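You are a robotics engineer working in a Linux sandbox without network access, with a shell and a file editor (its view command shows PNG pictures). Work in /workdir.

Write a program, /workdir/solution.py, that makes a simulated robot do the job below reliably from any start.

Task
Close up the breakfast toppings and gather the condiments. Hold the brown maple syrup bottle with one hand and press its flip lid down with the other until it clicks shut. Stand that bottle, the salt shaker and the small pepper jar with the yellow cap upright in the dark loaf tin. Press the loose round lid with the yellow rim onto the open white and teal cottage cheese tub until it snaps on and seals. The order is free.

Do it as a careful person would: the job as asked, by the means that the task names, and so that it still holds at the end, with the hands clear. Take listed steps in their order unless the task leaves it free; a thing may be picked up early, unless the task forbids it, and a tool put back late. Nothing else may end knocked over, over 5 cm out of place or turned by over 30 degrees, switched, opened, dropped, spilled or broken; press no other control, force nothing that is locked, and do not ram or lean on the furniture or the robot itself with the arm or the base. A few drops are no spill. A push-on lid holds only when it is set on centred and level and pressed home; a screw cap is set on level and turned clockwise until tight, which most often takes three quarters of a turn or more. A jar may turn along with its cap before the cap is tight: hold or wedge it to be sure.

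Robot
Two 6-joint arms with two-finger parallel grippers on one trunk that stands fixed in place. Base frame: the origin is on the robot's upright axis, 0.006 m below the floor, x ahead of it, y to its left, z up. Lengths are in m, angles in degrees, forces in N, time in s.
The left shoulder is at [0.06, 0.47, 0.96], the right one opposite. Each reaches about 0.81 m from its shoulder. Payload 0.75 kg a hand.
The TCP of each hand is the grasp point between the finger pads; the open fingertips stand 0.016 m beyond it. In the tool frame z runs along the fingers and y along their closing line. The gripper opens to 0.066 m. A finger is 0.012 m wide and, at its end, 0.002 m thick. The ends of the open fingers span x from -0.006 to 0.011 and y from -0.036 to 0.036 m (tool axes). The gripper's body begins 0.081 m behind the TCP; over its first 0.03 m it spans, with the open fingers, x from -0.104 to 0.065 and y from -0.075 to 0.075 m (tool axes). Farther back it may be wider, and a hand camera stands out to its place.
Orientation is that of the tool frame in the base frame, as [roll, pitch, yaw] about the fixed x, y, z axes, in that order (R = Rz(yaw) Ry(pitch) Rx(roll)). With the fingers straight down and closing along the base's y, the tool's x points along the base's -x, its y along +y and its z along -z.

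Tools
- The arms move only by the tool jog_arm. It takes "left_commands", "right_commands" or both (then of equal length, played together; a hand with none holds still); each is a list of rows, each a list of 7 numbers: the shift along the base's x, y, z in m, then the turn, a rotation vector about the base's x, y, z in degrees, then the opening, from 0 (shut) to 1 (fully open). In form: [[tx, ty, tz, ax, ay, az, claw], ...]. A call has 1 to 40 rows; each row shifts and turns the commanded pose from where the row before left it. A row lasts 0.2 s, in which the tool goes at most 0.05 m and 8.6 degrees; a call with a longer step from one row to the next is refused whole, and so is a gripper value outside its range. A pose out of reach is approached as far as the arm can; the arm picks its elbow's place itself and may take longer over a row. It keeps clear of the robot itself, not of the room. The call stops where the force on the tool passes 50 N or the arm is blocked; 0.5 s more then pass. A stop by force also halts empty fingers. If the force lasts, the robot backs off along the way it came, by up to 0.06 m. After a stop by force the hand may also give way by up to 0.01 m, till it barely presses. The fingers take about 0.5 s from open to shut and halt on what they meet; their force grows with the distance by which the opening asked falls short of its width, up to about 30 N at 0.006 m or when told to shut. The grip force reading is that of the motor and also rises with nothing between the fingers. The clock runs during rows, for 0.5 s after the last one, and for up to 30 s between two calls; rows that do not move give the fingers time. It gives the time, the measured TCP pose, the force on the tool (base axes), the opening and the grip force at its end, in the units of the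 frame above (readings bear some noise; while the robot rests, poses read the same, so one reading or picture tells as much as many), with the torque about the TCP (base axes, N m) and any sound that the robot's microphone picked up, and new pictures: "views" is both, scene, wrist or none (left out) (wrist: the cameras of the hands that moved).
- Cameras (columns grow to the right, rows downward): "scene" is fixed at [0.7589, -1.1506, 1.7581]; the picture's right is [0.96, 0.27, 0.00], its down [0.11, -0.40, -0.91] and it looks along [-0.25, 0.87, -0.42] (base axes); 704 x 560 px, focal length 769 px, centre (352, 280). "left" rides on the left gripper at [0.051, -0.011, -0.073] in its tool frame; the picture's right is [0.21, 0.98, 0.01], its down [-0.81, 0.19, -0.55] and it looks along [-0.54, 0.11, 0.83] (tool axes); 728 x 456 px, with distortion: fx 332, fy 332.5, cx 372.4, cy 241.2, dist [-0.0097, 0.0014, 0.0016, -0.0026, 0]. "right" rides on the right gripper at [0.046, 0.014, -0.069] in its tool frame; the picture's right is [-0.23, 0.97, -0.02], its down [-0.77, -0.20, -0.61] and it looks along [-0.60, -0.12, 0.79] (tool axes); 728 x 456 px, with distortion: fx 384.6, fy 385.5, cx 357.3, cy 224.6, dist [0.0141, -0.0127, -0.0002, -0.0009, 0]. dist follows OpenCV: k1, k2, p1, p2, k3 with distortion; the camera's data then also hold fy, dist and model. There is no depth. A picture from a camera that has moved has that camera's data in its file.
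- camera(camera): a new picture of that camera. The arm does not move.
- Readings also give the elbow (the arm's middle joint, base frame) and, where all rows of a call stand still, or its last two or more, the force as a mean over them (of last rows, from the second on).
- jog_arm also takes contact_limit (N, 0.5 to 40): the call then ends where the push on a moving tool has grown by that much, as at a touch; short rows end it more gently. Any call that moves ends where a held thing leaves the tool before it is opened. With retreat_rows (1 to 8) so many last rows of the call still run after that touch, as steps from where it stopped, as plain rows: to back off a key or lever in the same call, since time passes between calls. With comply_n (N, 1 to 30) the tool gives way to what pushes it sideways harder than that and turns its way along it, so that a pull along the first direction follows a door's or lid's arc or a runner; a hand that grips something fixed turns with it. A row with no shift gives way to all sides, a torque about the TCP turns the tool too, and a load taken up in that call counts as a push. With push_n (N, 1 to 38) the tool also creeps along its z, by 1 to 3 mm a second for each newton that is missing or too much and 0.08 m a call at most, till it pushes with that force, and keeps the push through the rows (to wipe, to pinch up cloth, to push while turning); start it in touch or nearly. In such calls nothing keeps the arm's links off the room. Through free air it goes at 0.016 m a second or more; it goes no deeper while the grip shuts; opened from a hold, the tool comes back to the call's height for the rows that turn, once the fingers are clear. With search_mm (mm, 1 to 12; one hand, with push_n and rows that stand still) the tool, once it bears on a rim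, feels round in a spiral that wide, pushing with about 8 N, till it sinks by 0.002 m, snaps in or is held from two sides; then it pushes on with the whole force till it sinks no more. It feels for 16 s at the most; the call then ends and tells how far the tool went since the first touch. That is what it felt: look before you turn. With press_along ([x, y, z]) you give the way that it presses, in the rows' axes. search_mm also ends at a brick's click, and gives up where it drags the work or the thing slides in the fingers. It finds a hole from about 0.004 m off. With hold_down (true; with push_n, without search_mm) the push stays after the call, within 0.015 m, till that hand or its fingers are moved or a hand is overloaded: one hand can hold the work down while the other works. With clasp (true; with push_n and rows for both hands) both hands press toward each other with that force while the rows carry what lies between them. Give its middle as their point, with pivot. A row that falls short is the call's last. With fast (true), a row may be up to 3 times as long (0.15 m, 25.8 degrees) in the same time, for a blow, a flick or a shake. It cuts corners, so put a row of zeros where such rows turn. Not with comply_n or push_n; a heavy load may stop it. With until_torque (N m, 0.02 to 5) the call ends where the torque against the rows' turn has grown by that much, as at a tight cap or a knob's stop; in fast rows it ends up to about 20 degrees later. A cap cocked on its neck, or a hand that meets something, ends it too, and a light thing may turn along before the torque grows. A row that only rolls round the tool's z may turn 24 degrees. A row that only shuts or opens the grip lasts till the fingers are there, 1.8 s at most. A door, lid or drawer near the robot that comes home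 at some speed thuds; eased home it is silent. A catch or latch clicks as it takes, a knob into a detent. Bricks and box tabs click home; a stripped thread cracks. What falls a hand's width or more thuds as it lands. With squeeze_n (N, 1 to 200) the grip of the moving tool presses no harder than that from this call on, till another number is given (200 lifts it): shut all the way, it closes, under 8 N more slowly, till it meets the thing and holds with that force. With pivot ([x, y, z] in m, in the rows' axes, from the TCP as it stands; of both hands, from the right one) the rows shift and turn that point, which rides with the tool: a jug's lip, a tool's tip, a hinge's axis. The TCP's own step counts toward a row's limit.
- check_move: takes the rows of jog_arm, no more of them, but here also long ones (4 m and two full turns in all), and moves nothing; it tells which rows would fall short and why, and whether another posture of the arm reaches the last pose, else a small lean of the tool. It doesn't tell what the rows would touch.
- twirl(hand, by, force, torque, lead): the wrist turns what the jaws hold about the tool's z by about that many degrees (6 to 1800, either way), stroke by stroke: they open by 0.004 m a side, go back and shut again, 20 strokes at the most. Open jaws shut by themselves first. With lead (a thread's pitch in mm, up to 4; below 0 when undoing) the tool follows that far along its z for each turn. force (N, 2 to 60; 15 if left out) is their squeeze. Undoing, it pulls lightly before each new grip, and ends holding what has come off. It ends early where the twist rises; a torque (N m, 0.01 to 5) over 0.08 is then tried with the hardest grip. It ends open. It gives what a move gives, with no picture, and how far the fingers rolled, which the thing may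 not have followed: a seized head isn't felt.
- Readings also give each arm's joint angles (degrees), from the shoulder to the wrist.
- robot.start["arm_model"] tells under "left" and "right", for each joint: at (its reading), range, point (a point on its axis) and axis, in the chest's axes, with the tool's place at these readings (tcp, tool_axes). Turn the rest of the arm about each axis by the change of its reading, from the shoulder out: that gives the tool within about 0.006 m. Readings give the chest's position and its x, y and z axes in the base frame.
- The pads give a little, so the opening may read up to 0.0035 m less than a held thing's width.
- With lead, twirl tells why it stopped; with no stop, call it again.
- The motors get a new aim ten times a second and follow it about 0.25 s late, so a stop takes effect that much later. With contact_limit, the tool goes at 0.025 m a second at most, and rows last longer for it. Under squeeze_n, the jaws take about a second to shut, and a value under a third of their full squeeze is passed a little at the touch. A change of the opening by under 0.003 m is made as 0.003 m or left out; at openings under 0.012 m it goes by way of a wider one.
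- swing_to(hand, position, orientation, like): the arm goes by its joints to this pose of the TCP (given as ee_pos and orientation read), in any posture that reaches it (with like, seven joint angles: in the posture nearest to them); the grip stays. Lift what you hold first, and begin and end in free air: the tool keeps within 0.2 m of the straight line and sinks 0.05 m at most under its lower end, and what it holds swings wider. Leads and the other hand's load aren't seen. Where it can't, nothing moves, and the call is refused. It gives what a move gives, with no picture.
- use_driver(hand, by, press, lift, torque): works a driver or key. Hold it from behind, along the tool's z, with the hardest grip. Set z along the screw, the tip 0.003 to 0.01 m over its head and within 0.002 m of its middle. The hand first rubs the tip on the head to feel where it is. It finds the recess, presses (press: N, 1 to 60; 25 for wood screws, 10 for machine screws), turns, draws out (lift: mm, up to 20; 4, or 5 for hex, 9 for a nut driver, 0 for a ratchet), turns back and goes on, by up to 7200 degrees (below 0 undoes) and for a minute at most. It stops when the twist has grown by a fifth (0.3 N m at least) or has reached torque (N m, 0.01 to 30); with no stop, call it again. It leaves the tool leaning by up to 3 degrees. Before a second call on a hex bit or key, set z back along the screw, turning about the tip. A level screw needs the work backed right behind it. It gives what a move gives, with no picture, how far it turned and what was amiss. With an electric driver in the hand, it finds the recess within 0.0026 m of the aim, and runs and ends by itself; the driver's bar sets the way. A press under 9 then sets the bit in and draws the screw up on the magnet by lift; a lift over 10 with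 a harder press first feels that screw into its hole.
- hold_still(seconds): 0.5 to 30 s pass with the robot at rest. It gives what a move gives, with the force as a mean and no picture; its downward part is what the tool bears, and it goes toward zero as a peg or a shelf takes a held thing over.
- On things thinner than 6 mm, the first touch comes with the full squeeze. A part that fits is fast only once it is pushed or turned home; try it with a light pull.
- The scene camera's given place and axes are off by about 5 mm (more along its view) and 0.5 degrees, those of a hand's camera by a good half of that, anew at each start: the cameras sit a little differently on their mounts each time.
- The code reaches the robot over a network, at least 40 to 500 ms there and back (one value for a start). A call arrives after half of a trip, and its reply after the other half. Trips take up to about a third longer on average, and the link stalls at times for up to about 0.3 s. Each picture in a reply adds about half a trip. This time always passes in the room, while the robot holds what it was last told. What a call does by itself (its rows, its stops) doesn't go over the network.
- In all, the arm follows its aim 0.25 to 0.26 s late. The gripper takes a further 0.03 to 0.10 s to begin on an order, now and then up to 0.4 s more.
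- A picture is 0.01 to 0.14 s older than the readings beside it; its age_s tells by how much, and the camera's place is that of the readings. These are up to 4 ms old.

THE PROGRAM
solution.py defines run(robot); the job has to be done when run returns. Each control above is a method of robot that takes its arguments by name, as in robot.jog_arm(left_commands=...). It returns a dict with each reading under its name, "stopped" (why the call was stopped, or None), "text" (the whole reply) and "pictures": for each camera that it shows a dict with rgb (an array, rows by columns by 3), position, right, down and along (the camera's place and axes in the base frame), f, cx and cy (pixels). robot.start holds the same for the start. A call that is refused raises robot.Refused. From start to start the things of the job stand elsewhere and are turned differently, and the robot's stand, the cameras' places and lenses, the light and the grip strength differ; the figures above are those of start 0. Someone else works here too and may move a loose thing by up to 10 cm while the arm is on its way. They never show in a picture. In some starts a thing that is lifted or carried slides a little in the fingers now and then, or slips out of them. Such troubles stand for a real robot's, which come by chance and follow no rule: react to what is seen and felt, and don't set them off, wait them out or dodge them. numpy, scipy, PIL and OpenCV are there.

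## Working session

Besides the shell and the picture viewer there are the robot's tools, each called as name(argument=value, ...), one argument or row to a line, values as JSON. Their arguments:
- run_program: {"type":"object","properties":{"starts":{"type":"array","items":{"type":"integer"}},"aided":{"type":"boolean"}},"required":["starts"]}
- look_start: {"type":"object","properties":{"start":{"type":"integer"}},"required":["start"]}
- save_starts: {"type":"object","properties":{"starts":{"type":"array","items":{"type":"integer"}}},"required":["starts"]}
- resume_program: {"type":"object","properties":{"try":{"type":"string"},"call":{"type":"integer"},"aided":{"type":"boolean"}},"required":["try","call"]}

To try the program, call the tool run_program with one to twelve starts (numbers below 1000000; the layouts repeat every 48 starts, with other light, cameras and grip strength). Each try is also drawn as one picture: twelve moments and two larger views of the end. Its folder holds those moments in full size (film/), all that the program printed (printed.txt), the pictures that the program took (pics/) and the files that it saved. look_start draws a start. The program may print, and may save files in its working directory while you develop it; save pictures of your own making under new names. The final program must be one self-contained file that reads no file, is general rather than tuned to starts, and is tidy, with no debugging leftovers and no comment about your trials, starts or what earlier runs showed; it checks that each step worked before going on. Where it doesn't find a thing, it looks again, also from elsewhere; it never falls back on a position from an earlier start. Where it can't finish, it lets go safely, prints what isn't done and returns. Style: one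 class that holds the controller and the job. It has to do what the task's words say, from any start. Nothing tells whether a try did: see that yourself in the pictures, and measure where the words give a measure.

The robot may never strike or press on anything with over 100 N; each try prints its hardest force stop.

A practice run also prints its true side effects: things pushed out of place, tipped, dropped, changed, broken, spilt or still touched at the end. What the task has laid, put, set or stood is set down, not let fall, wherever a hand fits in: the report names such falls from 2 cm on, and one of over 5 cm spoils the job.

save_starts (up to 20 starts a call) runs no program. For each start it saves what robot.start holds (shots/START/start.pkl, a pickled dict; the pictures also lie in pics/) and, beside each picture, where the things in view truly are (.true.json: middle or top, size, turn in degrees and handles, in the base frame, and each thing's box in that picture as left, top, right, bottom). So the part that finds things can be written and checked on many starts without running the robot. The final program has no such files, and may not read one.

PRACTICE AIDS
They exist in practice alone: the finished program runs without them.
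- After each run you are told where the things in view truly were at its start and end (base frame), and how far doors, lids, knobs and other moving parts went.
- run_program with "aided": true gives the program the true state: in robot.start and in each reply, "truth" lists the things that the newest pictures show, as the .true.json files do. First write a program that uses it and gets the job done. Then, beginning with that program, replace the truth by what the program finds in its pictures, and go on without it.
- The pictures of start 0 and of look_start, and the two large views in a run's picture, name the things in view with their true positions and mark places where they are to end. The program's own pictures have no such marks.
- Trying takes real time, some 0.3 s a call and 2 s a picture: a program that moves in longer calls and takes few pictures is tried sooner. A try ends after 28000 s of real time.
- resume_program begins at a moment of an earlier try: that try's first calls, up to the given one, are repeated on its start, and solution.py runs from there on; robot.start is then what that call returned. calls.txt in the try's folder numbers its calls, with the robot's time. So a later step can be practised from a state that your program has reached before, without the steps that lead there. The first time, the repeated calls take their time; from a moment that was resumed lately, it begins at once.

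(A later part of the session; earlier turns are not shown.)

```bash
cd /workdir/dev && cat parts/60_carry.py; cat rec.py exp.py st.py
```

```text
#CONSTANTS

# Where things are gripped: the height, the width there, the leans of the tool, and the sides from which
# it may come. On the bottle's cap the fingers keep clear of the flip lid's hinge and thumb tab.
GRIPS = {"jar": ((0.072, 0.046, range(0, 76, 15), range(0, 360, 20)),),
         "salt": ((0.068, 0.037, range(0, 76, 15), range(0, 360, 20)),),
         "bottle": ((0.1, 0.0495, range(50, 81, 10), (0, 180)),
                    (0.169, 0.04, range(0, 76, 15), (*range(54, 127, 18), *range(225, 316, 18))))}
PAD = 0.009
#FUNCTIONS

def grip_pose(thing, grip, back=0.0, rise=0.0):
    """The tool's pose for a grip on a thing, drawn back along itself or raised."""
    axes = thing.axes @ tool_axes(grip.side, grip.lean, grip.roll)
    point = thing.position + grip.height * thing.size[2] * thing.axes[:, 2]
    return point + rise * UP - (PAD + back) * axes[:, 2], axes


def stand_off(thing, grip):
    """How far the tool has to be drawn back for the fingers to be clear of a thing."""
    length, _, height = SIZES[thing.name]
    return 0.025 + min((height - grip.height) / max(np.cos(grip.lean), 0.1), length / max(np.sin(grip.lean), 0.1))


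def pair_cost(pick, place):
    """The cost of two like grips and of the wrist's swing between them, which must not go the long way round."""
    swing = np.abs(pick.path[0] - place.path[0])
    return pick.cost + place.cost + (swing[3] / (130 * DEG))**4 if swing[5] < 160 * DEG else np.inf

#INIT
        self.put_back = None
        self.failed_grips = []
#BODY

    # ---------------------------------------------------------------- carrying things

    def lift_height(self, thing):
        return SIZES["tin"][2] * thing.size[2] + 0.02 if self.in_tin(thing) else 0.03

    def in_tin(self, thing):
        return self.support(thing.name, middle(thing)) == self.counter + TIN_FLOOR

    def grip_cost(self, grip):
        thing, hand = grip.thing, grip.hand
        with self.supposing(thing.name, thing):
            near = self.crowding(hand, grip.path, grip.width + 0.018, touch=[thing.name]).max()
            if thing.flap:
                near = max(near, 2 * self.crowding(hand, grip.path[1:2], grip.width, touch=[thing.name], scale=0.004)[0])
        if grip.lift[0]:
            shift = grip_pose(thing, grip, *grip.lift)[0] - grip_pose(thing, grip)[0]
            near = max(near, self.standing_cost(moved(thing, 0.8 * shift))) + 10 * grip.lift[0]
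        failures = self.failed_grips.count((thing.name, hand, grip.lean, grip.roll))
        return strain(grip.path).max() + 0.3 * (grip.lean / (45 * DEG) - 0.7)**2 + near + 0.3 * failures**2

    def grips(self, thing, wanted=None):
        """The usable grips on a thing as it stands. Grips that hold it alike have the same key."""
        found, lift = {}, self.lift_height(thing)
        for hand, (height, width, leans, sides), roll in product(HANDS, GRIPS[thing.name], (0, 180)):
            for lean, side in product(leans, sides):
                key = (hand, height, lean, roll, side * (thing.name == "bottle"))
                if wanted is not None and key not in wanted:
                    continue
                for back in (0, 0.015, 0.03, 0.06) if lean >= 30 else [0]:
                    grip = SimpleNamespace(hand=hand, height=height, width=width * thing.size[0], thing=thing,
                                           side=side * DEG, lean=lean * DEG, roll=roll * DEG,
                                           lift=(back, lift - back * np.cos(lean * DEG)))
                    offsets = (grip.lift, (0, 0), (stand_off(thing, grip) / 2, 0), (stand_off(thing, grip), 0))
                    grip.path = self.trace(hand, (grip_pose(thing, grip, *offset) for offset in offsets))
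                    if grip.path is not None:
                        grip.cost = self.grip_cost(grip)
                        if grip.cost < (found[key].cost if key in found else 7):
                            found[key] = grip
                        if grip.path[0][2] > STRETCHED:
                            break
        return found

    def standing_cost(self, thing):
        """A cost for how near a thing would stand to others."""
        points = skin(thing)
        gap = min(distance_to(other, points).min() for other in self.things.values() if other.name != thing.name)
        return squeeze(gap, 0.006 if self.in_tin(thing) else 0.015)

    def free_stands(self, thing, yaws):
        """Poses between the arms in which a thing may be stood for a while, with their costs."""
        along = np.cross(UP, self.inward)
        spots = [(self.edge + depth) * self.inward + side * along + self.counter * UP
                 for depth, side in product((0.055, 0.1, 0.145), np.arange(-0.25, 0.26, 0.05))]
        spots = [(8 * max(np.linalg.norm(spot - SHOULDER[hand][0]) - 0.5 for hand in HANDS), spot) for spot in spots
                 if min(on_map(layer, spot) for layer in self.clutter_gaps.values()) > 0.05]
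        spots += [(4, np.array([PLATFORM_FRONT - 0.06, y, PLATFORM_TOP])) for y in (-0.06, 0.06)]
        stands = [(cost, changed(thing, position=spot, axes=rot_z(yaw))) for (cost, spot), yaw in product(spots, yaws)]
        stands = [(cost + 3 * self.standing_cost(stand), stand) for cost, stand in stands if not self.in_tin(stand)]
        return sorted((option for option in stands if option[0] < 6), key=first)

    def best_carry(self, picks, goals):
        """The cheapest pair of like grips on a thing where it is and at one of its goals."""
        best = (np.inf, None, None)
        for cost, goal in sorted(goals, key=first):
            wanted = {key for key, pick in picks.items() if cost + pick.cost + 0.3 < best[0]}
            for key, place in self.grips(goal, wanted).items():
                best = min(best, (cost + pair_cost(picks[key], place), picks[key], place), key=first)
        return best

    def plan_carry(self, name, goals):
        """Grips that take a thing to a goal, or else to a stand from which it can go on."""
        thing = self.things[name]
        picks = self.grips(thing)
        best = self.best_carry(picks, goals)
        if best[0] > 6:
            places = {}
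            for cost, goal in sorted(goals, key=first)[:24]:
                for key, place in self.grips(goal).items():
                    places[key] = min(places.get(key, np.inf), cost + place.cost)
            floor = 3 + min(places.values(), default=np.inf) + min((pick.cost for pick in picks.values()), default=np.inf)
            for cost, stand in self.free_stands(thing, np.arange(8 if name == "bottle" else 1) * 45 * DEG)[:40]:
                if floor + cost + 1 < best[0]:
                    grips = self.grips(stand)
                    onward = min((grip.cost + places.get(key, np.inf) for key, grip in grips.items()), default=np.inf)
                    for key in grips.keys() & picks.keys():
                        total = 3 + cost + pair_cost(picks[key], grips[key]) + onward
                        best = min(best, (total, picks[key], grips[key]), key=first)
        require(best[1], f"no grip takes the {name} to its place")
        return best

    def confirm(self, name, hand):
        """Check from close by that nothing was moved, and give the thing as this hand's camera sees it."""
        thing, views = self.things[name], self.take_pictures([hand], scene=True)
        require(not self.notice(views), "something was moved")
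        seen = self.fit_resting(thing, [view for view in views if view.camera == hand])
        shift = seen.position - thing.position
        require(seen.sight < 0.4 or seen.fit > 0.4 * thing.usual and np.linalg.norm(shift) < 0.015,
                f"the {name} is not where it was")
        self.things[name] = moved(thing, np.clip(2 * seen.sight - 0.6, 0, 1) * shift)
        return self.things[name]

    def grasp(self, grip):
        hand, name = grip.hand, grip.thing.name
        self.park(OTHER[hand])
        self.opening[hand] = OPENING
        self.go(hand, grip.path[-1])
        thing = self.confirm(name, hand)
        self.opening[hand] = min(grip.width + 0.02, OPENING)
        self.line(hand, *grip_pose(thing, grip, stand_off(thing, grip) - 0.01), tolerance=0.002)
        self.line(hand, *grip_pose(thing, grip), step=0.01, tolerance=0.0012)
        width = self.set_fingers(hand, 0)
        require(abs(width - grip.width) < 0.009, f"the fingers missed the {name}")

    def release(self, hand, back):
        """Open the fingers, as wide as there is room, and draw them back."""
        self.load[hand], least = None, min(self.reading[hand + "_width"] + 0.018, OPENING)
        narrow, wide = self.crowding(hand, [self.posture(hand)] * 2, [least, OPENING])
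        self.set_fingers(hand, OPENING if wide < min(narrow, 2) else least)
        position, axes = self.pose(hand)
        self.line(hand, position - back * axes[:, 2], step=0.01)

    def check_load(self, hand):
        """Measure how the carried thing sits in the fingers, in case it has slid."""
        views = self.take_pictures([hand], scene=True)
        load, (position, axes), pads = self.load[hand], self.pose(hand), np.array([0, 0, PAD])
        require(self.reading[hand + "_width"] > 0.002, f"the {load.name} slipped out")
        require(not self.notice(views), "something was moved")
        views = [changed(view, position=(view.position - position) @ axes, axes=axes.T @ view.axes) for view in views]

        def slide(fit):
            return np.linalg.norm(skin(fit) - skin(load), axis=1).max()

        fits = (self.refine(moved(load, 0, rot_y(turn), pads), views, (0.005, 0.001, 0.005), (0.01, 0.08, 0.01),
                            np.geomspace(0.003, 0.0006, 14), pivot=pads) for turn in (0, 0, -0.35, 0.35))
        best = max(fits, key=lambda fit: fit.fit - 2 * slide(fit))
        if best.fit > max(0.5 * load.usual, self.judge(load, views).fit + 0.05) and slide(best) > 0.005:
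            self.load[hand] = best

    def set_down(self, place):
        """Stand the carried thing upright where a grip has it, and see that it stays there."""
        hand, goal = place.hand, place.thing
        self.go(hand, place.path[0])
        self.check_load(hand)
        axes, load = grip_pose(goal, place)[1], self.load[hand]
        axes = rotation(righting(axes @ load.axes[:, 2])) @ axes
        position = goal.position - axes @ load.position
        above = position + self.lift_height(goal) * UP
        path = self.trace(hand, [(above, axes)])
        if path is not None and (path[0][2] > STRETCHED or not place.lift[0]):
            self.line(hand, above, axes, tolerance=0.003)
        self.line(hand, position + 0.012 * UP, axes, step=0.012, tolerance=0.002)
        self.line(hand, position - 0.003 * UP, axes, step=0.004)
        self.things[goal.name] = goal
        self.release(hand, stand_off(goal, place))
        self.placed.add(goal.name)
        self.locate(goal.name, hand)

    def pick_up(self, pick):
        self.grasp(pick)
        self.placed.discard(pick.thing.name)
        thing = self.things.pop(pick.thing.name)
        self.load[pick.hand] = in_tool(thing, self.pose(pick.hand))
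        return thing

    def carry(self, name, goals):
        """Take a thing one stage towards the best of its goals."""
        _, pick, place = self.plan_carry(name, goals)
        self.failed_grips.append((name, pick.hand, pick.lean, pick.roll))
        thing = self.pick_up(pick)
        self.put_back = partial(self.set_down, pick)
        self.line(pick.hand, *grip_pose(thing, pick, *pick.lift), step=0.008)
        self.set_down(place)
        self.failed_grips.pop()

    def plan_righting(self, thing):
        """A grip on a fallen thing, and the stages in which it is tipped up over its foot."""
        side, (height, width, _, _) = bearing(-thing.axes[2]), GRIPS[thing.name][-1]
        pivot = thing.position + thing.size[0] * SIZES[thing.name][1] * thing.axes @ heading(side)
        ways = []
        for swing, x, y in product(range(-180, 181, 45), *[(0, -0.03, 0.03)] * 2):
            stages = [moved(thing, part * np.array([x, y, 0]), rot_z(part**1.5 * swing * DEG) @ rotation(part * righting(thing.axes[:, 2])), pivot)
                      for part in np.linspace(0, 1, 10)]
            ground = self.support(thing.name, stages[-1].position + 0.035 * heading(np.arange(6.0)))
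            if np.ptp(ground) == 0:
                stages[-1].position[2] = ground[0]
                ways.append((max(map(self.standing_cost, stages[5:])) + abs(swing) / 120 + 300 * height * np.hypot(x, y), stages))
        best = (np.inf, None, None)
        for (cost, stages), hand, lean, roll in product(sorted(ways, key=first), HANDS, range(30, 106, 15), (0, 180)):
            if cost < best[0]:
                grip = SimpleNamespace(hand=hand, height=height, width=width * thing.size[0], thing=thing, side=side, lean=lean * DEG, roll=roll * DEG)
                back = stand_off(thing, grip)
                poses = [grip_pose(thing, grip, back), *(grip_pose(stage, grip) for stage in stages), grip_pose(stages[-1], grip, back), grip_pose(stages[-1], grip, rise=self.lift_height(stages[-1]))]
                cost += self.steps_cost(hand, [(*pose, grip.width + 0.012) for pose in poses], [thing.name])
                if cost < best[0]:
                    best = (cost, changed(grip, path=self.trace(hand, poses)[::-1]), stages)
        require(best[0] < 30, f"the {thing.name} cannot be stood up")
        return best

    def stand_up(self, name):
        _, grip, stages = self.plan_righting(self.things[name])
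        self.pick_up(grip)
        self.put_back = None
        for stage in stages[1:]:
            self.line(grip.hand, *grip_pose(stage, grip, rise=0.003), step=0.008)
        self.set_down(changed(grip, thing=stages[-1]))

    def slots(self, name):
        """Poses of a thing in the tin, with costs that allow for the things that are still to come."""
        tin, places = self.things["tin"], np.linspace(0.072, -0.072, 13)
        away = tin.position - SHOULDER[nearer_hand(tin.position)][0]
        axes = tin.axes if away @ tin.axes[:, 0] > 0 else tin.axes @ rot_z(np.pi)
        others = [self.things[other] for other in GRIPS if other != name]
        taken = [(other.position - tin.position) @ axes[:, 0] / tin.size[0] for other in others if self.in_tin(other)]
        later = [other.name for other in others if not self.in_tin(other)]

        def slot(name, x, y, yaw):
            return changed(self.things[name], position=tin.position + axes @ (tin.size * [x, y, TIN_FLOOR]),
                           axes=axes @ rot_z(yaw * DEG))

        @cache
        def reach(name, x):
            grips = (self.grips(slot(name, x, 0, yaw)) for yaw in ((90, 270) if name == "bottle" else [0]))
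            return min((grip.cost for own in grips for grip in own.values()), default=12)

        def outlook(x, rest):
            cost = 2 * squeeze(np.diff(sorted([x, *taken, *rest])).min() - 0.047, 0.006) if rest else 0
            if cost > 4:
                return np.inf
            return cost + sum(reach(other, place) + (place > x) * (1 if other == "bottle" else 12)
                              for other, place in zip(later, rest))

        slots = []
        for x in places:
            own = min(outlook(x, rest) for rest in permutations(places, len(later)))
            for y, yaw in product([0], range(0, 360, 20)) if name == "bottle" else product((-0.01, 0, 0.01), [0]):
                cost = self.standing_cost(slot(name, x, y, yaw))
                if cost < 2 and own < np.inf:
                    slots.append((own + 2 * cost, slot(name, x, y, yaw)))
        slots.sort(key=first)
        return [(cost - slots[0][0], pose) for cost, pose in slots[:60]]
"dev harness: records every call, logs to a file, keeps state for resumes"
import os
os.environ['OMP_NUM_THREADS']=os.environ['OPENBLAS_NUM_THREADS']='1'
import pickle,sys,time,traceback,numpy as np,cv2
from kin import named
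cv2.setNumThreads(1)
np.set_printoptions(precision=4,suppress=True,linewidth=200,legacy='1.25')
LOG=None
def log(*a):
    global LOG
    if LOG is None: LOG=open('dev.txt','w')
    print(*a,file=LOG,flush=True)
class Rec:
    def __init__(s,robot):
        s._r=robot; s.start=robot.start; s.Refused=robot.Refused; s.L=[]; s.keep(robot.start); s.truth=named(robot.start.get('truth') or [])
    def keep(s,r):
        s.L.append({**r,'pictures':{c:{k:v for k,v in p.items() if k!='rgb'} for c,p in (r.get('pictures') or {}).items()}})
    def __getattr__(s,n):
        f=getattr(s._r,n)
        def g(**kw):
            r=f(**kw); s.keep({**r,'call':(n,kw)}); new=named(r.get('truth') or [])
            hs=[h for h in('left','right') if h+'_commands' in kw or kw.get('hand')==h]
            x=[l for l in r['text'].split('\n') if not l.startswith(('left_','right_','chest','time','head pan','taken')) and 'joints allow' not in l]
            who=[f.name for f in traceback.extract_stack()[-8:-1] if f.name not in('run','<module>','follow','move','g','w')]
            if n!='camera': log(f'  #{len(s.L)-1}',r.get('time_s'),'/'.join(who[-3:]),*[f"{h[0]}{len(kw.get(h+'_commands',[]))} {r[h+'_ee_pos']} F{r[h+'_contact_force']} w{r[h+'_width']} {r[h+'_grasp_force']}" for h in hs],r['stopped'] or '',x or '')
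            for k,t in new.items():
                o=s.truth.get(k)
                if o and 'centre' in t and k!='jarlid' and (abs(t['now']-o['now'])>2 if 'now' in t else np.abs(np.subtract(t['centre'],o['centre'])).max()>.0015 or abs(t.get('tilt',0)-o.get('tilt',0))>1):
                    log('      TRUE',k,t['centre'],'by',(np.subtract(t['centre'],o['centre'])*1e3).round(),'tilt',t.get('tilt'),'yaw',t.get('yaw'),t.get('now',''))
            s.truth.update(new)
            return r
        return g
    def save(s): pickle.dump(s.L,open('log.pkl','wb'))
def dump(j,name=None):
    n=len(j.robot.L)-1
    d={k:v for k,v in vars(j).items() if k not in('robot','views','ties','reading') and not callable(v)}; pickle.dump(d,open(f'{name or "s%d"%n}.pkl','wb')); log('STATE at call',n,'cpu',round(time.process_time()))
def restore(j,path):
    vars(j).update(pickle.load(open(path,'rb')))
    vars(j).setdefault('failed_grips',[])
    vars(j).setdefault('crept',set(('left','right')))
    for t in [*j.things.values(),*j.load.values()]:
        if t: vars(t).setdefault('upturned',False)
from rec import *
from job import *
K={'tub':'dairy tub','lid':'tublid','bottle':'maple flavor bottle','jar':'spice jar','salt':'salt shaker','tin':'loaf tin'}
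def sg(g): return f'{g.hand[0]} h{g.height} l{g.lean/DEG:.0f} r{g.roll/DEG:.0f} c{getattr(g,"cost",0):.1f} q{(g.path[1]/DEG).round()}'
def st(t): return f'{t.name} {t.position} yaw{bearing(t.axes[:,0])/DEG:.0f} tilt{np.arccos(min(1,t.axes[2,2]))/DEG:.1f} fit{t.fit:.2f}/{getattr(t,"usual",0):.2f} s{t.sight:.1f}'
N=[]; WATCH=True
class Quit(BaseException): pass
class X(Job):
    def plan_carry(s,n,goals):
        r=super().plan_carry(n,goals); log('PLAN',n,round(r[0],1),sg(r[1]),'->',sg(r[2]),r[2].thing.position); return r
    def confirm(s,n,h):
        p=s.things[n].position; r=super().confirm(n,h); log('CONFIRM',st(r),'shift',((r.position-p)*1e3).round(1)); return r
    def notice(s,v):
        r=super().notice(v)
        for n in s.doubts if r else (): log('NOTICED',st(s.things[n]))
        return r
    def locate(s,n,*a):
        p=s.things[n].position; r=super().locate(n,*a); log('LOCATED',st(s.things[n]),'shift',((s.things[n].position-p)*1e3).round(1)); return r
    def take_stock(s):
        super().take_stock(); log('counter',s.counter,'edge',s.edge,s.inward,{h:sum(a.camera==b.camera==h for a,b,_,_ in s.ties) for h in HANDS})
        for n,t in s.things.items(): log('FOUND',st(t),t.size,((t.position-s.robot.truth[K[n]]['centre'])[:2]*1e3).round() if K[n] in s.robot.truth else '',round(t.flap/DEG))
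    def plan_pinch(s,lid):
        r=super().plan_pinch(lid)
        if lid is s.things['lid']: log('PINCHPLAN',round(r[0],1),r[1],r[2] and r[2].position,r[3] and np.array(r[3])/[DEG,1,DEG])
        return r
    def plan_clasp(s,lid):
        r=super().plan_clasp(lid); log('CLASPPLAN',round(r[0],1),r[2].position-lid.position,round(r[1]/DEG)); return r
    def plan_unclasp(s,*a):
        r=super().plan_unclasp(*a); log('CLASPPLAN to',round(r[0],1),r[2].position,round(r[1]/DEG)); return r
    def step_clasp(s,lid,*a):
        super().step_clasp(lid,*a)
        t=s.robot.truth['tublid']; c,y=s.clasped_at(lid); F=[np.array(s.reading[h+'_contact_force']) for h in HANDS]
        log('CLASPED z',round(a[1][2],3),'true',((np.array(t['centre'])-[0,0,.0045]-a[1])*1e3).round(),'tilt',t.get('tilt'),'w',s.reading[OTHER[lid]+'_width'],s.reading[OTHER[lid]+'_grasp_force'])
    def inspect_lid(s):
        r=super().inspect_lid(); log('INSPECT',st(s.things['lid']),st(s.things['tub']),'rel',((s.things['lid'].position-s.things['tub'].position)*1e3).round(1)); return r
    def check_load(s,h):
        a=s.load[h]; super().check_load(h); b=s.load[h]; t=s.robot.truth[K[a.name]]; c=carried(b,s.pose(h))
        log('LOAD',a.name,'same' if a is b else f'SLID {((b.position-a.position)*1e3).round(1)} {(turn_between(a.axes,b.axes)/DEG).round(1)} fit {b.fit:.2f}','vs true',((c.position+c.axes[:,2]*c.size[2]*SIZES[c.name][2]/2-t['centre'])*1e3).round(1),round(tilt(c)/DEG),t.get('tilt'))
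    def plan_righting(s,t):
        r=super().plan_righting(t); log('RIGHTING',round(r[0],1),sg(r[1]),r[2][-1].position); return r
    def attempt(s,step,*a):
        f=getattr(step,'func',step).__name__
        if f not in('let_go','park','take_stock','set_down','lower_lid','lead_clasp','confirm','bring'): dump(s)
        log('STEP',f,[x for x in getattr(step,'args',a) if isinstance(x,str)])
        def w():
            try: step(*a)
            except Exception as e:
                log('TROUBLE',repr(e)); N.append(1)
                if len(N)>9 or 'no room' in str(e): raise Quit
                raise
        return super().attempt(w)
def begin(robot):
    r=Rec(robot)
    if robot.start['time_s']<1: return r,X(r),False
    j=X.__new__(X); j.robot=r; j.reading=robot.start; j.views=[]; j.ties=[]
    p=open('/workdir/dev/resume.txt').read().strip(); restore(j,p); r.L=r.L*(1+int(p.split('/s')[-1][:-4])); return r,j,True
def go_on(robot):
    r,j,resumed=begin(robot)
    if resumed:
        j.take_stock=lambda:None
        for k,v in dict(heard='',failed_grips=[],doubts=set(),put_back=None,placed={n for n in GRIPS if n in j.things and j.in_tin(j.things[n])}).items(): vars(j).setdefault(k,v)
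    try: j.do()
    except Quit: print('gave up (dev)')
    finally: dump(j); r.save()
"offline: load a dumped state"
from exp import *
from mont import mont
from ov import overlay
import rec,glob
rec.LOG=sys.stdout
def load(run,call=None):
    d=glob.glob(f'/workdir/runs/{run}')[0]
    call=call or max(int(p.split('/s')[-1][:-4]) for p in glob.glob(d+'/s*.pkl'))
    j=X.__new__(X); restore(j,f'{d}/s{call}.pkl'); L=pickle.load(open(d+'/log.pkl','rb')); j.reading=L[call]; j.L=L
    T={}
    for r in L[:call+1]: T.update(named(r.get('truth') or []))
    j.robot=SimpleNamespace(truth=T); return j
def views_at(j,run,call):
    d=glob.glob(f'/workdir/runs/{run}')[0]; out=[]; keep=j.reading
    for c,p in j.L[call]['pictures'].items():
        files=sorted(glob.glob(f'{d}/pics/*_{c}.png'),key=lambda f:int(f.split('/')[-1].split('_')[0]))
        later=sum(c in r['pictures'] for r in j.L[call+1:]); j.reading=j.L[call]
        out.append(j.make_view(c,{**p,'rgb':cv2.imread(files[-1-later])[:,:,::-1]}))
    j.reading=keep; return out
import re
def states(run): return sorted(int(p.split('/s')[-1][:-4]) for p in glob.glob(f'/workdir/runs/{run}/s[0-9]*.pkl'))
def surveyed(run):
    "state after take_stock with its views; truth as at the start"
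    c=states(run)[0]; j=load(run,c); j.views=[v for k in range(c+1) for v in views_at(j,run,k)]; T={}
    for r in j.L[::-1]: T.update(named(r.get('truth') or []))
    j.T=T; return j
def why(j,hand,q,opening,load=None,touch=()):
    "nearest gaps by obstacle"
    balls=j.arm_balls(hand,q,opening)[:-4]
    if load: balls=np.vstack([balls,np.pad(skin(carried(load,forward(j.shoulder[hand],q))),((0,0),(0,1)))])
    p,r=balls[:,:3],balls[:,3]; x,y,z=p.T
    g={n:distance_to(t,p) for n,t in j.things.items()}
    if 'bottle' in j.things and j.things['bottle'].flap>.5: g['flap']=distance_to_flap(j.things['bottle'],p)
    g['counter']=outside(j.edge-p@j.inward,z-j.counter); g['platform']=outside(x-PLATFORM_FRONT,np.abs(y)-PLATFORM_SIDE,z-PLATFORM_TOP)
    g['clutter']=np.min([outside(on_map(l,p),z-j.counter-h) for h,l in j.clutter_gaps.items()],0)
    for n in touch:
        if n in g: g[n][:2*len(FINGER)]=1
    return sorted((round(float((v-r).min()*1e3)),n,int((v-r).argmin())) for n,v in g.items())[:3]
```

```bash
cd /workdir/dev && cat seg.sh && ls ../runs | tail -15 && grep -n "STEP\|TROUBLE\|PLAN\|STATE" ../runs/067_start1053/dev.txt | tail -30
```

```text
# seg.sh run pattern before after
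n=$(grep -n "$2" ../runs/$1/dev.txt | head -1 | cut -d: -f1); sed -n "$((n-$3)),$((n+$4))p" ../runs/$1/dev.txt | grep -v "take_pictures\|^STATE" | sed 's/stopped in row [0-9]* //; s/; the commanded.*//; s/lead_clasp.step_clasp.//; s/take_steps.//' | cut -c1-${5:-190}
064_start1045
065_start1009
066_start1009
067_start1021
067_start1053
067_start1058
067_start1061
067_start1067
067_start1069
067_start1072
067_start1074
067_start1082
067_start1083
067_start1093
067_start1102
336:STEP locate ['lid']
354:TROUBLE RuntimeError('the lid is not to be seen')
355:STEP let_go ['left']
357:STEP let_go ['right']
359:STATE at call 214 cpu 107
360:STEP locate ['lid']
377:TROUBLE RuntimeError('the lid is not to be seen')
378:STEP let_go ['left']
380:STEP let_go ['right']
382:STATE at call 232 cpu 115
383:STEP review []
391:STATE at call 239 cpu 116
392:STEP locate ['lid']
410:TROUBLE RuntimeError('the lid is not to be seen')
411:STEP let_go ['left']
413:STEP let_go ['right']
415:STATE at call 258 cpu 124
416:STEP locate ['lid']
434:TROUBLE RuntimeError('the lid is not to be seen')
435:STEP let_go ['left']
437:STEP let_go ['right']
439:STATE at call 277 cpu 131
440:STEP locate ['lid']
457:TROUBLE RuntimeError('the lid is not to be seen')
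458:STEP let_go ['left']
460:STEP let_go ['right']
462:STATE at call 295 cpu 139
463:STEP locate ['lid']
480:TROUBLE RuntimeError('the lid is not to be seen')
481:STATE at call 311 cpu 146
```

```bash
cd /workdir/dev && export OMP_NUM_THREADS=1 OPENBLAS_NUM_THREADS=1; cat clasps.py; python clasps.py '06*'
```

```text
import glob,re,sys,numpy as np
for p in sorted(glob.glob('/workdir/runs/'+sys.argv[1]+'/dev.txt')):
    t=open(p).read()
    for seg in t.split('clasp_lid/set_fingers')[1:]:
        seg=seg.split('clasp_lid/line')[0]
        R=re.findall(r'step_clasp (\w)\d+ .*? w(\S+) (\S+) (\w)\d+ .*? w(\S+) (\S+)',seg); C=re.findall(r'CLASPED z (\S+) true \[(.*?)\] tilt (\S+)',seg)
        if not R or not C: continue
        a=np.array([[float(x) for x in (r[1],r[2],r[4],r[5])] for r in R]); e=np.array([[float(x) for x in c[1].split()] for c in C]); ti=np.array([float(c[2]) for c in C])
        print(p.split('/')[-2],len(R),'pusher w %.0f..%.0f F %.1f/%.1f'%(a[0,0]*1e3,a[:,0].min()*1e3,np.median(a[:,1]),a[:,1].max()),'fork w %.0f F %.1f/%.1f'%(a[:,2].min()*1e3,np.median(a[:,3]),a[:,3].max()),'err',np.median(e,0),'end',e[-1],'tilt',ti.max(),'P' if C[-1][0]=='0.833' else '','THUD'*('thud' in seg),'snap'*('snap' in seg), re.findall(r'TRUE tublid (\[.*?\])',seg)[-1])
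060_start27 39 pusher w 39..33 F 3.0/3.9 fork w 59 F 1.6/2.7 err [-7.  3. -1.] end [-6.  3.  2.] tilt 16.0    [0.44, -0.125, 0.905]
063_start1003 33 pusher w 63..47 F 2.5/3.8 fork w 59 F 1.5/2.2 err [3. 1. 0.] end [3. 1. 1.] tilt 6.0    [0.168, -0.118, 0.837]
063_start1020 37 pusher w 48..38 F 2.8/4.2 fork w 59 F 2.6/3.8 err [ 1.  3. -2.] end [ 1.  3. -0.] tilt 5.0 P  snap [0.46, -0.202, 0.909]
063_start1021 45 pusher w 51..18 F 0.2/4.1 fork w 59 F 0.2/3.1 err [-38.  -20.   -6.5] end [-38. -33.  -1.] tilt 8.0  THUD  [0.266, -0.17, 0.796]
063_start1021 33 pusher w 63..40 F 2.2/3.6 fork w 59 F 1.5/2.0 err [ 1.   0.5 -1. ] end [ 2.  1. -2.] tilt 5.0    [0.166, -0.121, 0.837]
063_start1022 39 pusher w 59..47 F 2.6/3.5 fork w 57 F 1.1/24.6 err [ 6. -1. -1.] end [ 6. -2.  4.] tilt 8.0    [0.489, -0.114, 0.898]
063_start1030 40 pusher w 58..19 F 1.9/2.8 fork w 59 F 1.0/1.9 err [-2.  2.  0.] end [-2.  3.  2.] tilt 4.0    [0.42, -0.043, 0.908]
064_start1006 35 pusher w 34..25 F 2.5/4.7 fork w 59 F 1.4/3.4 err [8. 7. 3.] end [8. 7. 2.] tilt 5.0    [0.172, -0.109, 0.837]
064_start1021 8 pusher w 59..19 F 2.0/3.2 fork w 59 F 1.2/1.7 err [ 2.5  0.  -2.5] end [  3.   1. -34.] tilt 3.0    [0.309, -0.134, 0.796]
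064_start1021 30 pusher w 54..42 F 2.1/2.9 fork w 59 F 1.9/2.7 err [2. 0. 1.] end [2. 0. 1.] tilt 5.0    [0.42, -0.168, 0.922]
064_start1026 36 pusher w 60..47 F 2.5/3.7 fork w 59 F 1.2/1.9 err [4. 1. 0.] end [5. 1. 2.] tilt 5.0 P   [0.167, -0.117, 0.838]
064_start1031 37 pusher w 59..33 F 2.4/3.6 fork w 59 F 1.4/2.5 err [-3. -1. -1.] end [-1. -1.  2.] tilt 5.0 P   [0.162, -0.117, 0.837]
064_start1033 36 pusher w 58..35 F 3.0/4.3 fork w 60 F 3.2/4.1 err [3. 2. 1.] end [4. 2. 1.] tilt 7.0 P   [0.167, -0.118, 0.838]
064_start1034 34 pusher w 55..39 F 2.5/3.4 fork w 59 F 1.1/3.1 err [-8.5  0.  -3. ] end [-9. -0.  2.] tilt 9.0    [0.42, -0.12, 0.887]
064_start1040 35 pusher w 53..44 F 3.0/4.2 fork w 59 F 6.1/11.4 err [ 4.  0. -2.] end [ 4. -1. -0.] tilt 6.0 P   [0.166, -0.12, 0.837]
064_start1045 36 pusher w 60..49 F 2.3/3.8 fork w 59 F 2.0/2.8 err [-5.  0. -1.] end [-3.  1.  2.] tilt 6.0 P   [0.159, -0.12, 0.838]
067_start1021 34 pusher w 50..19 F 2.6/4.3 fork w 59 F 2.9/4.0 err [ 2.  0. -1.] end [ 2. -0. -5.] tilt 8.0    [0.307, -0.147, 0.796]
067_start1021 36 pusher w 48..32 F 2.1/3.0 fork w 59 F 1.4/2.4 err [3. 0. 0.] end [ 3. -0.  2.] tilt 5.0    [0.418, -0.167, 0.894]
067_start1053 31 pusher w 60..16 F 2.7/3.7 fork w 56 F 19.2/24.6 err [-3.  0. -1.] end [ 5. -3. -0.] tilt 6.0  THUD  [0.187, -0.127, 0.865]
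067_start1069 37 pusher w 55..34 F 2.2/3.8 fork w 59 F 2.0/3.8 err [1. 0. 0.] end [ 3. -1.  3.] tilt 7.0    [0.422, -0.17, 0.897]
067_start1074 37 pusher w 57..44 F 2.5/3.6 fork w 59 F 1.7/2.5 err [ 4. -1.  0.] end [ 4. -1.  3.] tilt 5.0 P   [0.166, -0.117, 0.838]
067_start1082 34 pusher w 59..56 F 2.6/3.5 fork w 59 F 1.4/2.1 err [-6.  0.  0.] end [-6. -1.  1.] tilt 6.0    [0.419, -0.117, 0.888]
067_start1083 39 pusher w 64..38 F 1.9/3.1 fork w 59 F 1.0/2.0 err [-6.  3. -4.] end [-4.  0. -2.] tilt 8.0   snap [0.445, -0.133, 0.901]
067_start1093 35 pusher w 59..50 F 2.6/3.7 fork w 56 F 23.8/29.8 err [-5.  2. -1.] end [-6.  1.  3.] tilt 6.0 P   [0.159, -0.118, 0.841]
067_start1102 32 pusher w 40..25 F 2.5/4.1 fork w 59 F 1.4/2.1 err [7. 7. 2.] end [8. 7. 4.] tilt 4.0 P THUD  [0.172, -0.113, 0.841]
```

```bash
cd /workdir/dev && sh seg.sh 067_start1053 "clasp_lid/set_fingers" 30 75 200
```

```text
      TRUE tublid [0.365, -0.173, 0.808] by [-8. 36.  0.] tilt 0 yaw -97.0 
  #120 320.2 lay_lid/slide_lid/push r4 [0.3774, -0.2115, 0.8193] F[13.7, 4.3, -0.3] w0.0582 0.2  
  #121 321.9 lay_lid/slide_lid/set_fingers r3 [0.3769, -0.2104, 0.8195] F[12.8, 5.3, -1.2] w0.0656 0.2  
  #122 323.4 lay_lid/slide_lid/line r4 [0.3787, -0.2221, 0.8647] F[0.7, 0.6, -8.4] w0.066 0.0  
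  #123 325.6 locate/look_at/go r7 [0.3429, -0.2319, 0.9494] F[10.3, 8.5, -2.9] w0.066 0.1  
  #125 333.5 locate/look_at/go r30 [0.2709, -0.1279, 0.9393] F[3.1, 11.9, -3.9] w0.066 0.1  
LOCATED lid [ 0.3663 -0.171   0.8025] yaw0 tilt0.0 fit0.76/0.74 s3.0 shift [ 0.6 -3.   0. ]
STEP lay_lid []
PINCHPLAN 7.0 right [ 0.2839 -0.1356  0.8025] [ -3.7  25.  -90. ]
CLASPPLAN 0.8 [0. 0. 0.] -86
CLASPPLAN to 5.8 [ 0.1638 -0.12    0.833 ] -57
  #127 345.6 lay_lid/clasp_lid/go r40 [0.3499, -0.2347, 0.9486] F[-1.7, -0.2, -7.9] w0.066 0.0  
  #128 349.6 lay_lid/clasp_lid/go r17 [0.3644, -0.2358, 0.8775] F[1.1, 1.7, 6.3] w0.066 0.1  
  #129 355.6 lay_lid/clasp_lid/go l26 [0.3468, -0.1315, 0.8882] F[-12.7, 22.4, -0.2] w0.0656 0.1  
CONFIRM lid [ 0.367  -0.1711  0.8025] yaw0 tilt0.0 fit0.76/0.74 s3.0 shift [ 0.7 -0.1  0. ]
  #131 359.5 touch_down/line r8 [0.3647, -0.2344, 0.8334] F[1.0, 0.6, 5.4] w0.059 0.1  
  #132 360.7 touch_down/line r3 [0.3649, -0.2331, 0.8161] F[5.4, 0.2, 13.7] w0.0596 1.5  
  #133 362.6 clasp_lid/touch_down/push r6 [0.3646, -0.2331, 0.816] F[4.7, 0.3, 4.9] w0.0592 0.2  
  #134 364.3 lay_lid/clasp_lid/push r5 [0.3653, -0.2168, 0.817] F[-7.6, -5.4, 3.9] w0.059 0.1  
      TRUE tublid [0.365, -0.168, 0.808] by [1. 5. 0.] tilt 0 yaw -98.0 
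  #135 366.4 touch_down/line l7 [0.3532, -0.1386, 0.8529] F[-14.8, 21.7, 1.8] w0.0656 0.0  
  #136 367.7 line/settle l3 [0.357, -0.1372, 0.8536] F[-5.2, 4.6, 3.4] w0.0656 0.1  
  #137 369.0 touch_down/line l3 [0.3557, -0.1332, 0.8355] F[7.2, -9.0, 10.0] w0.0654 0.1  
  #138 370.8 clasp_lid/touch_down/push l6 [0.3557, -0.1332, 0.8355] F[3.4, -2.3, 6.7] w0.0654 0.0  
  #139 372.5 lay_lid/clasp_lid/push l5 [0.3606, -0.1441, 0.8355] F[-17.7, 31.9, 7.0] w0.066 0.5  
      TRUE tublid [0.366, -0.17, 0.808] by [ 1. -2.  0.] tilt 0 yaw -98.0 
  #140 380.4 lay_lid/clasp_lid/set_fingers l12 [0.3616, -0.1441, 0.8347] F[-7.1, 19.2, 5.9] w0.0628 1.8  
STEP bring []
  #141 382.0 step_clasp l2 [0.3621, -0.144, 0.8351] F[11.3, -16.7, -2.2] w0.0602 3.0 r2 [0.367, -0.2201, 0.8168] F[-1.2, -5.0, -1.8] w0.0592 0.5  
CLASPED z 0.808 true [-3. -2. -4.] tilt 1 w 0.0602 3.0
  #142 383.6 step_clasp l2 [0.361, -0.1403, 0.8314] F[13.9, -18.3, -3.1] w0.0512 1.6 r2 [0.3671, -0.2195, 0.8201] F[0.6, -5.3, -8.5] w0.0592 0.5  
      TRUE tublid [0.367, -0.171, 0.811] by [0. 1. 2.] tilt 2 yaw -98.0 
CLASPED z 0.811 true [-3. -1. -4.] tilt 2 w 0.0512 1.6
  #143 385.2 step_clasp l2 [0.3596, -0.1381, 0.8298] F[17.8, -25.3, -6.8] w0.0476 1.8 r2 [0.3657, -0.2184, 0.8246] F[0.1, -4.3, -9.2] w0.0594 1.0  
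      TRUE tublid [0.365, -0.17, 0.813] by [-2.  1.  2.] tilt 6 yaw -98.0 
CLASPED z 0.813 true [-4. -0. -5.] tilt 6 w 0.0476 1.8
  #144 386.3 step_clasp l2 [0.3596, -0.1374, 0.8378] F[17.4, -21.0, -7.6] w0.0478 2.0 r2 [0.3666, -0.2185, 0.8266] F[3.7, -3.7, -7.4] w0.0594 0.9  
      TRUE tublid [0.366, -0.17, 0.818] by [1. 0. 5.] tilt 2 yaw -98.0 
CLASPED z 0.815 true [-3. -1. -2.] tilt 2 w 0.0478 2.0
  #145 387.9 step_clasp l2 [0.3619, -0.139, 0.8577] F[12.8, -16.3, -5.8] w0.0478 2.7 r2 [0.3683, -0.2202, 0.8374] F[1.9, -5.8, -9.2] w0.0586 24.6  
      TRUE tublid [0.368, -0.172, 0.832] by [ 2. -2. 14.] tilt 5 yaw -98.0 
CLASPED z 0.827 true [-1. -2.  1.] tilt 5 w 0.0478 2.7
  #146 389.0 step_clasp l2 [0.3609, -0.138, 0.8597] F[11.0, -14.6, -7.6] w0.048 3.6 r2 [0.3679, -0.2192, 0.8497] F[0.8, -7.5, -9.0] w0.0578 22.6  
      TRUE tublid [0.367, -0.17, 0.84] by [-1.  2.  8.] tilt 3 yaw -97.0 
CLASPED z 0.838 true [-2. -0. -3.] tilt 3 w 0.048 3.6
  #147 390.2 step_clasp l2 [0.36, -0.1367, 0.8742] F[-2.9, 8.2, -9.2] w0.048 2.7 r2 [0.3677, -0.2187, 0.8611] F[2.9, -6.1, -8.3] w0.0572 21.3  
      TRUE tublid [0.366, -0.169, 0.853] by [-1.  1. 13.] tilt 1 yaw -97.0 
CLASPED z 0.85 true [-3.  1. -1.] tilt 1 w 0.048 2.7
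  #148 391.3 step_clasp l2 [0.3605, -0.1376, 0.8845] F[12.2, -14.4, -5.2] w0.048 2.9 r2 [0.3673, -0.2197, 0.8711] F[1.4, -9.2, -9.8] w0.0572 21.2  
      TRUE tublid [0.366, -0.17, 0.863] by [ 0. -1. 10.] tilt 0 yaw -97.0 
CLASPED z 0.861 true [-3. -1. -2.] tilt 0 w 0.048 2.9
  #149 392.3 step_clasp l2 [0.3514, -0.1351, 0.8848] F[16.9, -22.5, -3.8] w0.0478 2.2 r2 [0.3599, -0.2176, 0.8708] F[14.5, 1.7, -5.7] w0.0572 20.1  
      TRUE tublid [0.358, -0.168, 0.863] by [-8.  2.  0.] tilt 0 yaw -97.0 
CLASPED z 0.86 true [-2.  0. -2.] tilt 0 w 0.0478 2.2
  #150 393.4 step_clasp l2 [0.3406, -0.1342, 0.8865] F[13.8, -20.6, -3.5] w0.0478 2.2 r2 [0.3523, -0.2164, 0.8721] F[14.1, 1.0, -4.0] w0.0572 20.8  
      TRUE tublid [0.349, -0.167, 0.865] by [-9.  1.  2.] tilt 0 yaw -95.0 
CLASPED z 0.86 true [-2. -1.  0.] tilt 0 w 0.0478 2.2
  #151 394.5 step_clasp l2 [0.3305, -0.1315, 0.8866] F[12.4, -20.1, -4.5] w0.0478 2.4 r2 [0.3438, -0.2138, 0.8715] F[14.6, 1.0, -3.0] w0.057 20.6  
      TRUE tublid [0.339, -0.164, 0.864] by [-10.   3.  -1.] tilt 1 yaw -94.0 
CLASPED z 0.86 true [-3. -0. -1.] tilt 1 w 0.0478 2.4
  #152 395.6 step_clasp l2 [0.3216, -0.1286, 0.8858] F[13.6, -18.0, -4.5] w0.0478 3.4 r2 [0.3373, -0.2104, 0.8711] F[15.3, 0.5, -5.1] w0.057 20.2  
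      TRUE tublid [0.331, -0.161, 0.864] by [-8.  3.  0.] tilt 0 yaw -92.0 
CLASPED z 0.86 true [-2.  0. -1.] tilt 0 w 0.0478 3.4
  #153 396.7 step_clasp l2 [0.3117, -0.1279, 0.8863] F[11.3, -18.5, -4.4] w0.0478 2.7 r2 [0.3293, -0.2095, 0.8713] F[14.2, 1.0, -4.4] w0.057 20.5  
      TRUE tublid [0.322, -0.16, 0.864] by [-9.  1.  0.] tilt 0 yaw -91.0 
CLASPED z 0.86 true [-2. -1. -1.] tilt 0 w 0.0478 2.7
  #154 397.8 step_clasp l2 [0.3009, -0.1252, 0.8859] F[10.2, -18.0, -5.3] w0.0478 2.3 r2 [0.3207, -0.2068, 0.8713] F[13.8, 2.1, -3.0] w0.057 20.5  
      TRUE tublid [0.312, -0.157, 0.864] by [-10.   3.   0.] tilt 1 yaw -90.0 
CLASPED z 0.86 true [-3.  0. -1.] tilt 1 w 0.0478 2.3
  #155 398.8 step_clasp l2 [0.2904, -0.1232, 0.8867] F[9.8, -18.3, -4.7] w0.0478 2.7 r2 [0.3123, -0.2045, 0.8715] F[13.2, 2.7, -3.0] w0.0568 20.0  
      TRUE tublid [0.303, -0.155, 0.864] by [-9.  2.  0.] tilt 1 yaw -88.0 
CLASPED z 0.86 true [-3. -0. -1.] tilt 1 w 0.0478 2.7
  #156 399.9 step_clasp l2 [0.2816, -0.1214, 0.8892] F[8.9, -16.9, -3.9] w0.0478 2.7 r2 [0.3059, -0.2023, 0.8714] F[11.0, 0.5, -4.9] w0.0568 20.1  
      TRUE tublid [0.295, -0.153, 0.865] by [-8.  2.  1.] tilt 1 yaw -87.0 
CLASPED z 0.861 true [-2. -0. -0.] tilt 1 w 0.0478 2.7
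  #157 401.0 step_clasp l2 [0.272, -0.1193, 0.8866] F[7.7, -15.1, -4.5] w0.048 3.2 r2 [0.2976, -0.1997, 0.8723] F[13.6, 1.0, -5.1] w0.0568 19.9  
      TRUE tublid [0.286, -0.15, 0.864] by [-9.  3. -1.] tilt 1 yaw -86.0 
CLASPED z 0.861 true [-3.  1. -1.] tilt 1 w 0.048 3.2
  #158 402.1 step_clasp l2 [0.2621, -0.1175, 0.8883] F[7.7, -17.0, -4.0] w0.048 2.3 r2 [0.2899, -0.1976, 0.8706] F[8.9, -2.1, -5.9] w0.0566 19.4  
      TRUE tublid [0.277, -0.148, 0.864] by [-9.  2.  0.] tilt 1 yaw -85.0 
CLASPED z 0.861 true [-3.  0. -1.] tilt 1 w 0.048 2.3
  #159 403.2 step_clasp l2 [0.2523, -0.1159, 0.8877] F[6.0, -15.3, -4.8] w0.048 3.3 r2 [0.2829, -0.1954, 0.8715] F[14.5, 0.9, -5.1] w0.0564 18.6  
      TRUE tublid [0.269, -0.146, 0.864] by [-8.  2.  0.] tilt 1 yaw -83.0 
CLASPED z 0.861 true [-2.  0. -1.] tilt 1 w 0.048 3.3
  #160 404.3 step_clasp l2 [0.2422, -0.1148, 0.8891] F[5.0, -15.2, -4.7] w0.0482 3.5 r2 [0.2748, -0.1935, 0.871] F[14.6, 1.6, -3.5] w0.0564 19.3  
      TRUE tublid [0.259, -0.144, 0.864] by [-10.   2.   0.] tilt 1 yaw -82.0 
CLASPED z 0.861 true [-3.  0. -1.] tilt 1 w 0.0482 3.5
  #161 405.3 step_clasp l2 [0.2317, -0.112, 0.8903] F[3.6, -16.8, -4.1] w0.0478 3.0 r2 [0.2665, -0.1904, 0.8716] F[14.4, 2.6, -3.4] w0.0564 19.2  
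      TRUE tublid [0.25, -0.141, 0.865] by [-9.  3.  1.] tilt 1 yaw -81.0 
CLASPED z 0.861 true [-3.  1. -0.] tilt 1 w 0.0478 3.0
  #162 406.4 step_clasp l2 [0.2227, -0.1098, 0.8877] F[4.1, -16.4, -4.8] w0.048 3.4 r2 [0.2602, -0.187, 0.871] F[12.8, 2.1, -4.9] w0.0564 18.8  
      TRUE tublid [0.242, -0.138, 0.863] by [-8.  3. -2.] tilt 1 yaw -79.0 
CLASPED z 0.861 true [-2.  2. -2.] tilt 1 w 0.048 3.4
  #163 407.5 step_clasp l2 [0.2118, -0.1099, 0.8884] F[2.0, -12.5, -7.0] w0.0482 3.6 r2 [0.2506, -0.1864, 0.8706] F[14.2, 0.9, -5.2] w0.0562 18.3  
      TRUE tublid [0.231, -0.138, 0.863] by [-11.   0.   0.] tilt 0 yaw -78.0 
CLASPED z 0.861 true [-4. -1. -2.] tilt 0 w 0.0482 3.6
  #164 408.6 step_clasp l2 [0.2016, -0.1071, 0.8902] F[1.6, -15.6, -4.6] w0.048 2.3 r2 [0.2422, -0.1834, 0.8712] F[7.2, -2.8, -7.1] w0.0562 18.7  
      TRUE tublid [0.222, -0.135, 0.864] by [-9.  3.  1.] tilt 1 yaw -77.0 
CLASPED z 0.861 true [-4.  0. -1.] tilt 1 w 0.048 2.3
  #165 409.7 step_clasp l2 [0.1928, -0.1046, 0.8892] F[1.1, -15.1, -6.5] w0.048 3.7 r2 [0.2359, -0.1804, 0.8714] F[8.4, -1.7, -6.2] w0.0562 18.5  
      TRUE tublid [0.214, -0.132, 0.864] by [-8.  3.  0.] tilt 0 yaw -76.0 
CLASPED z 0.861 true [-3.  1. -1.] tilt 0 w 0.048 3.7
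```

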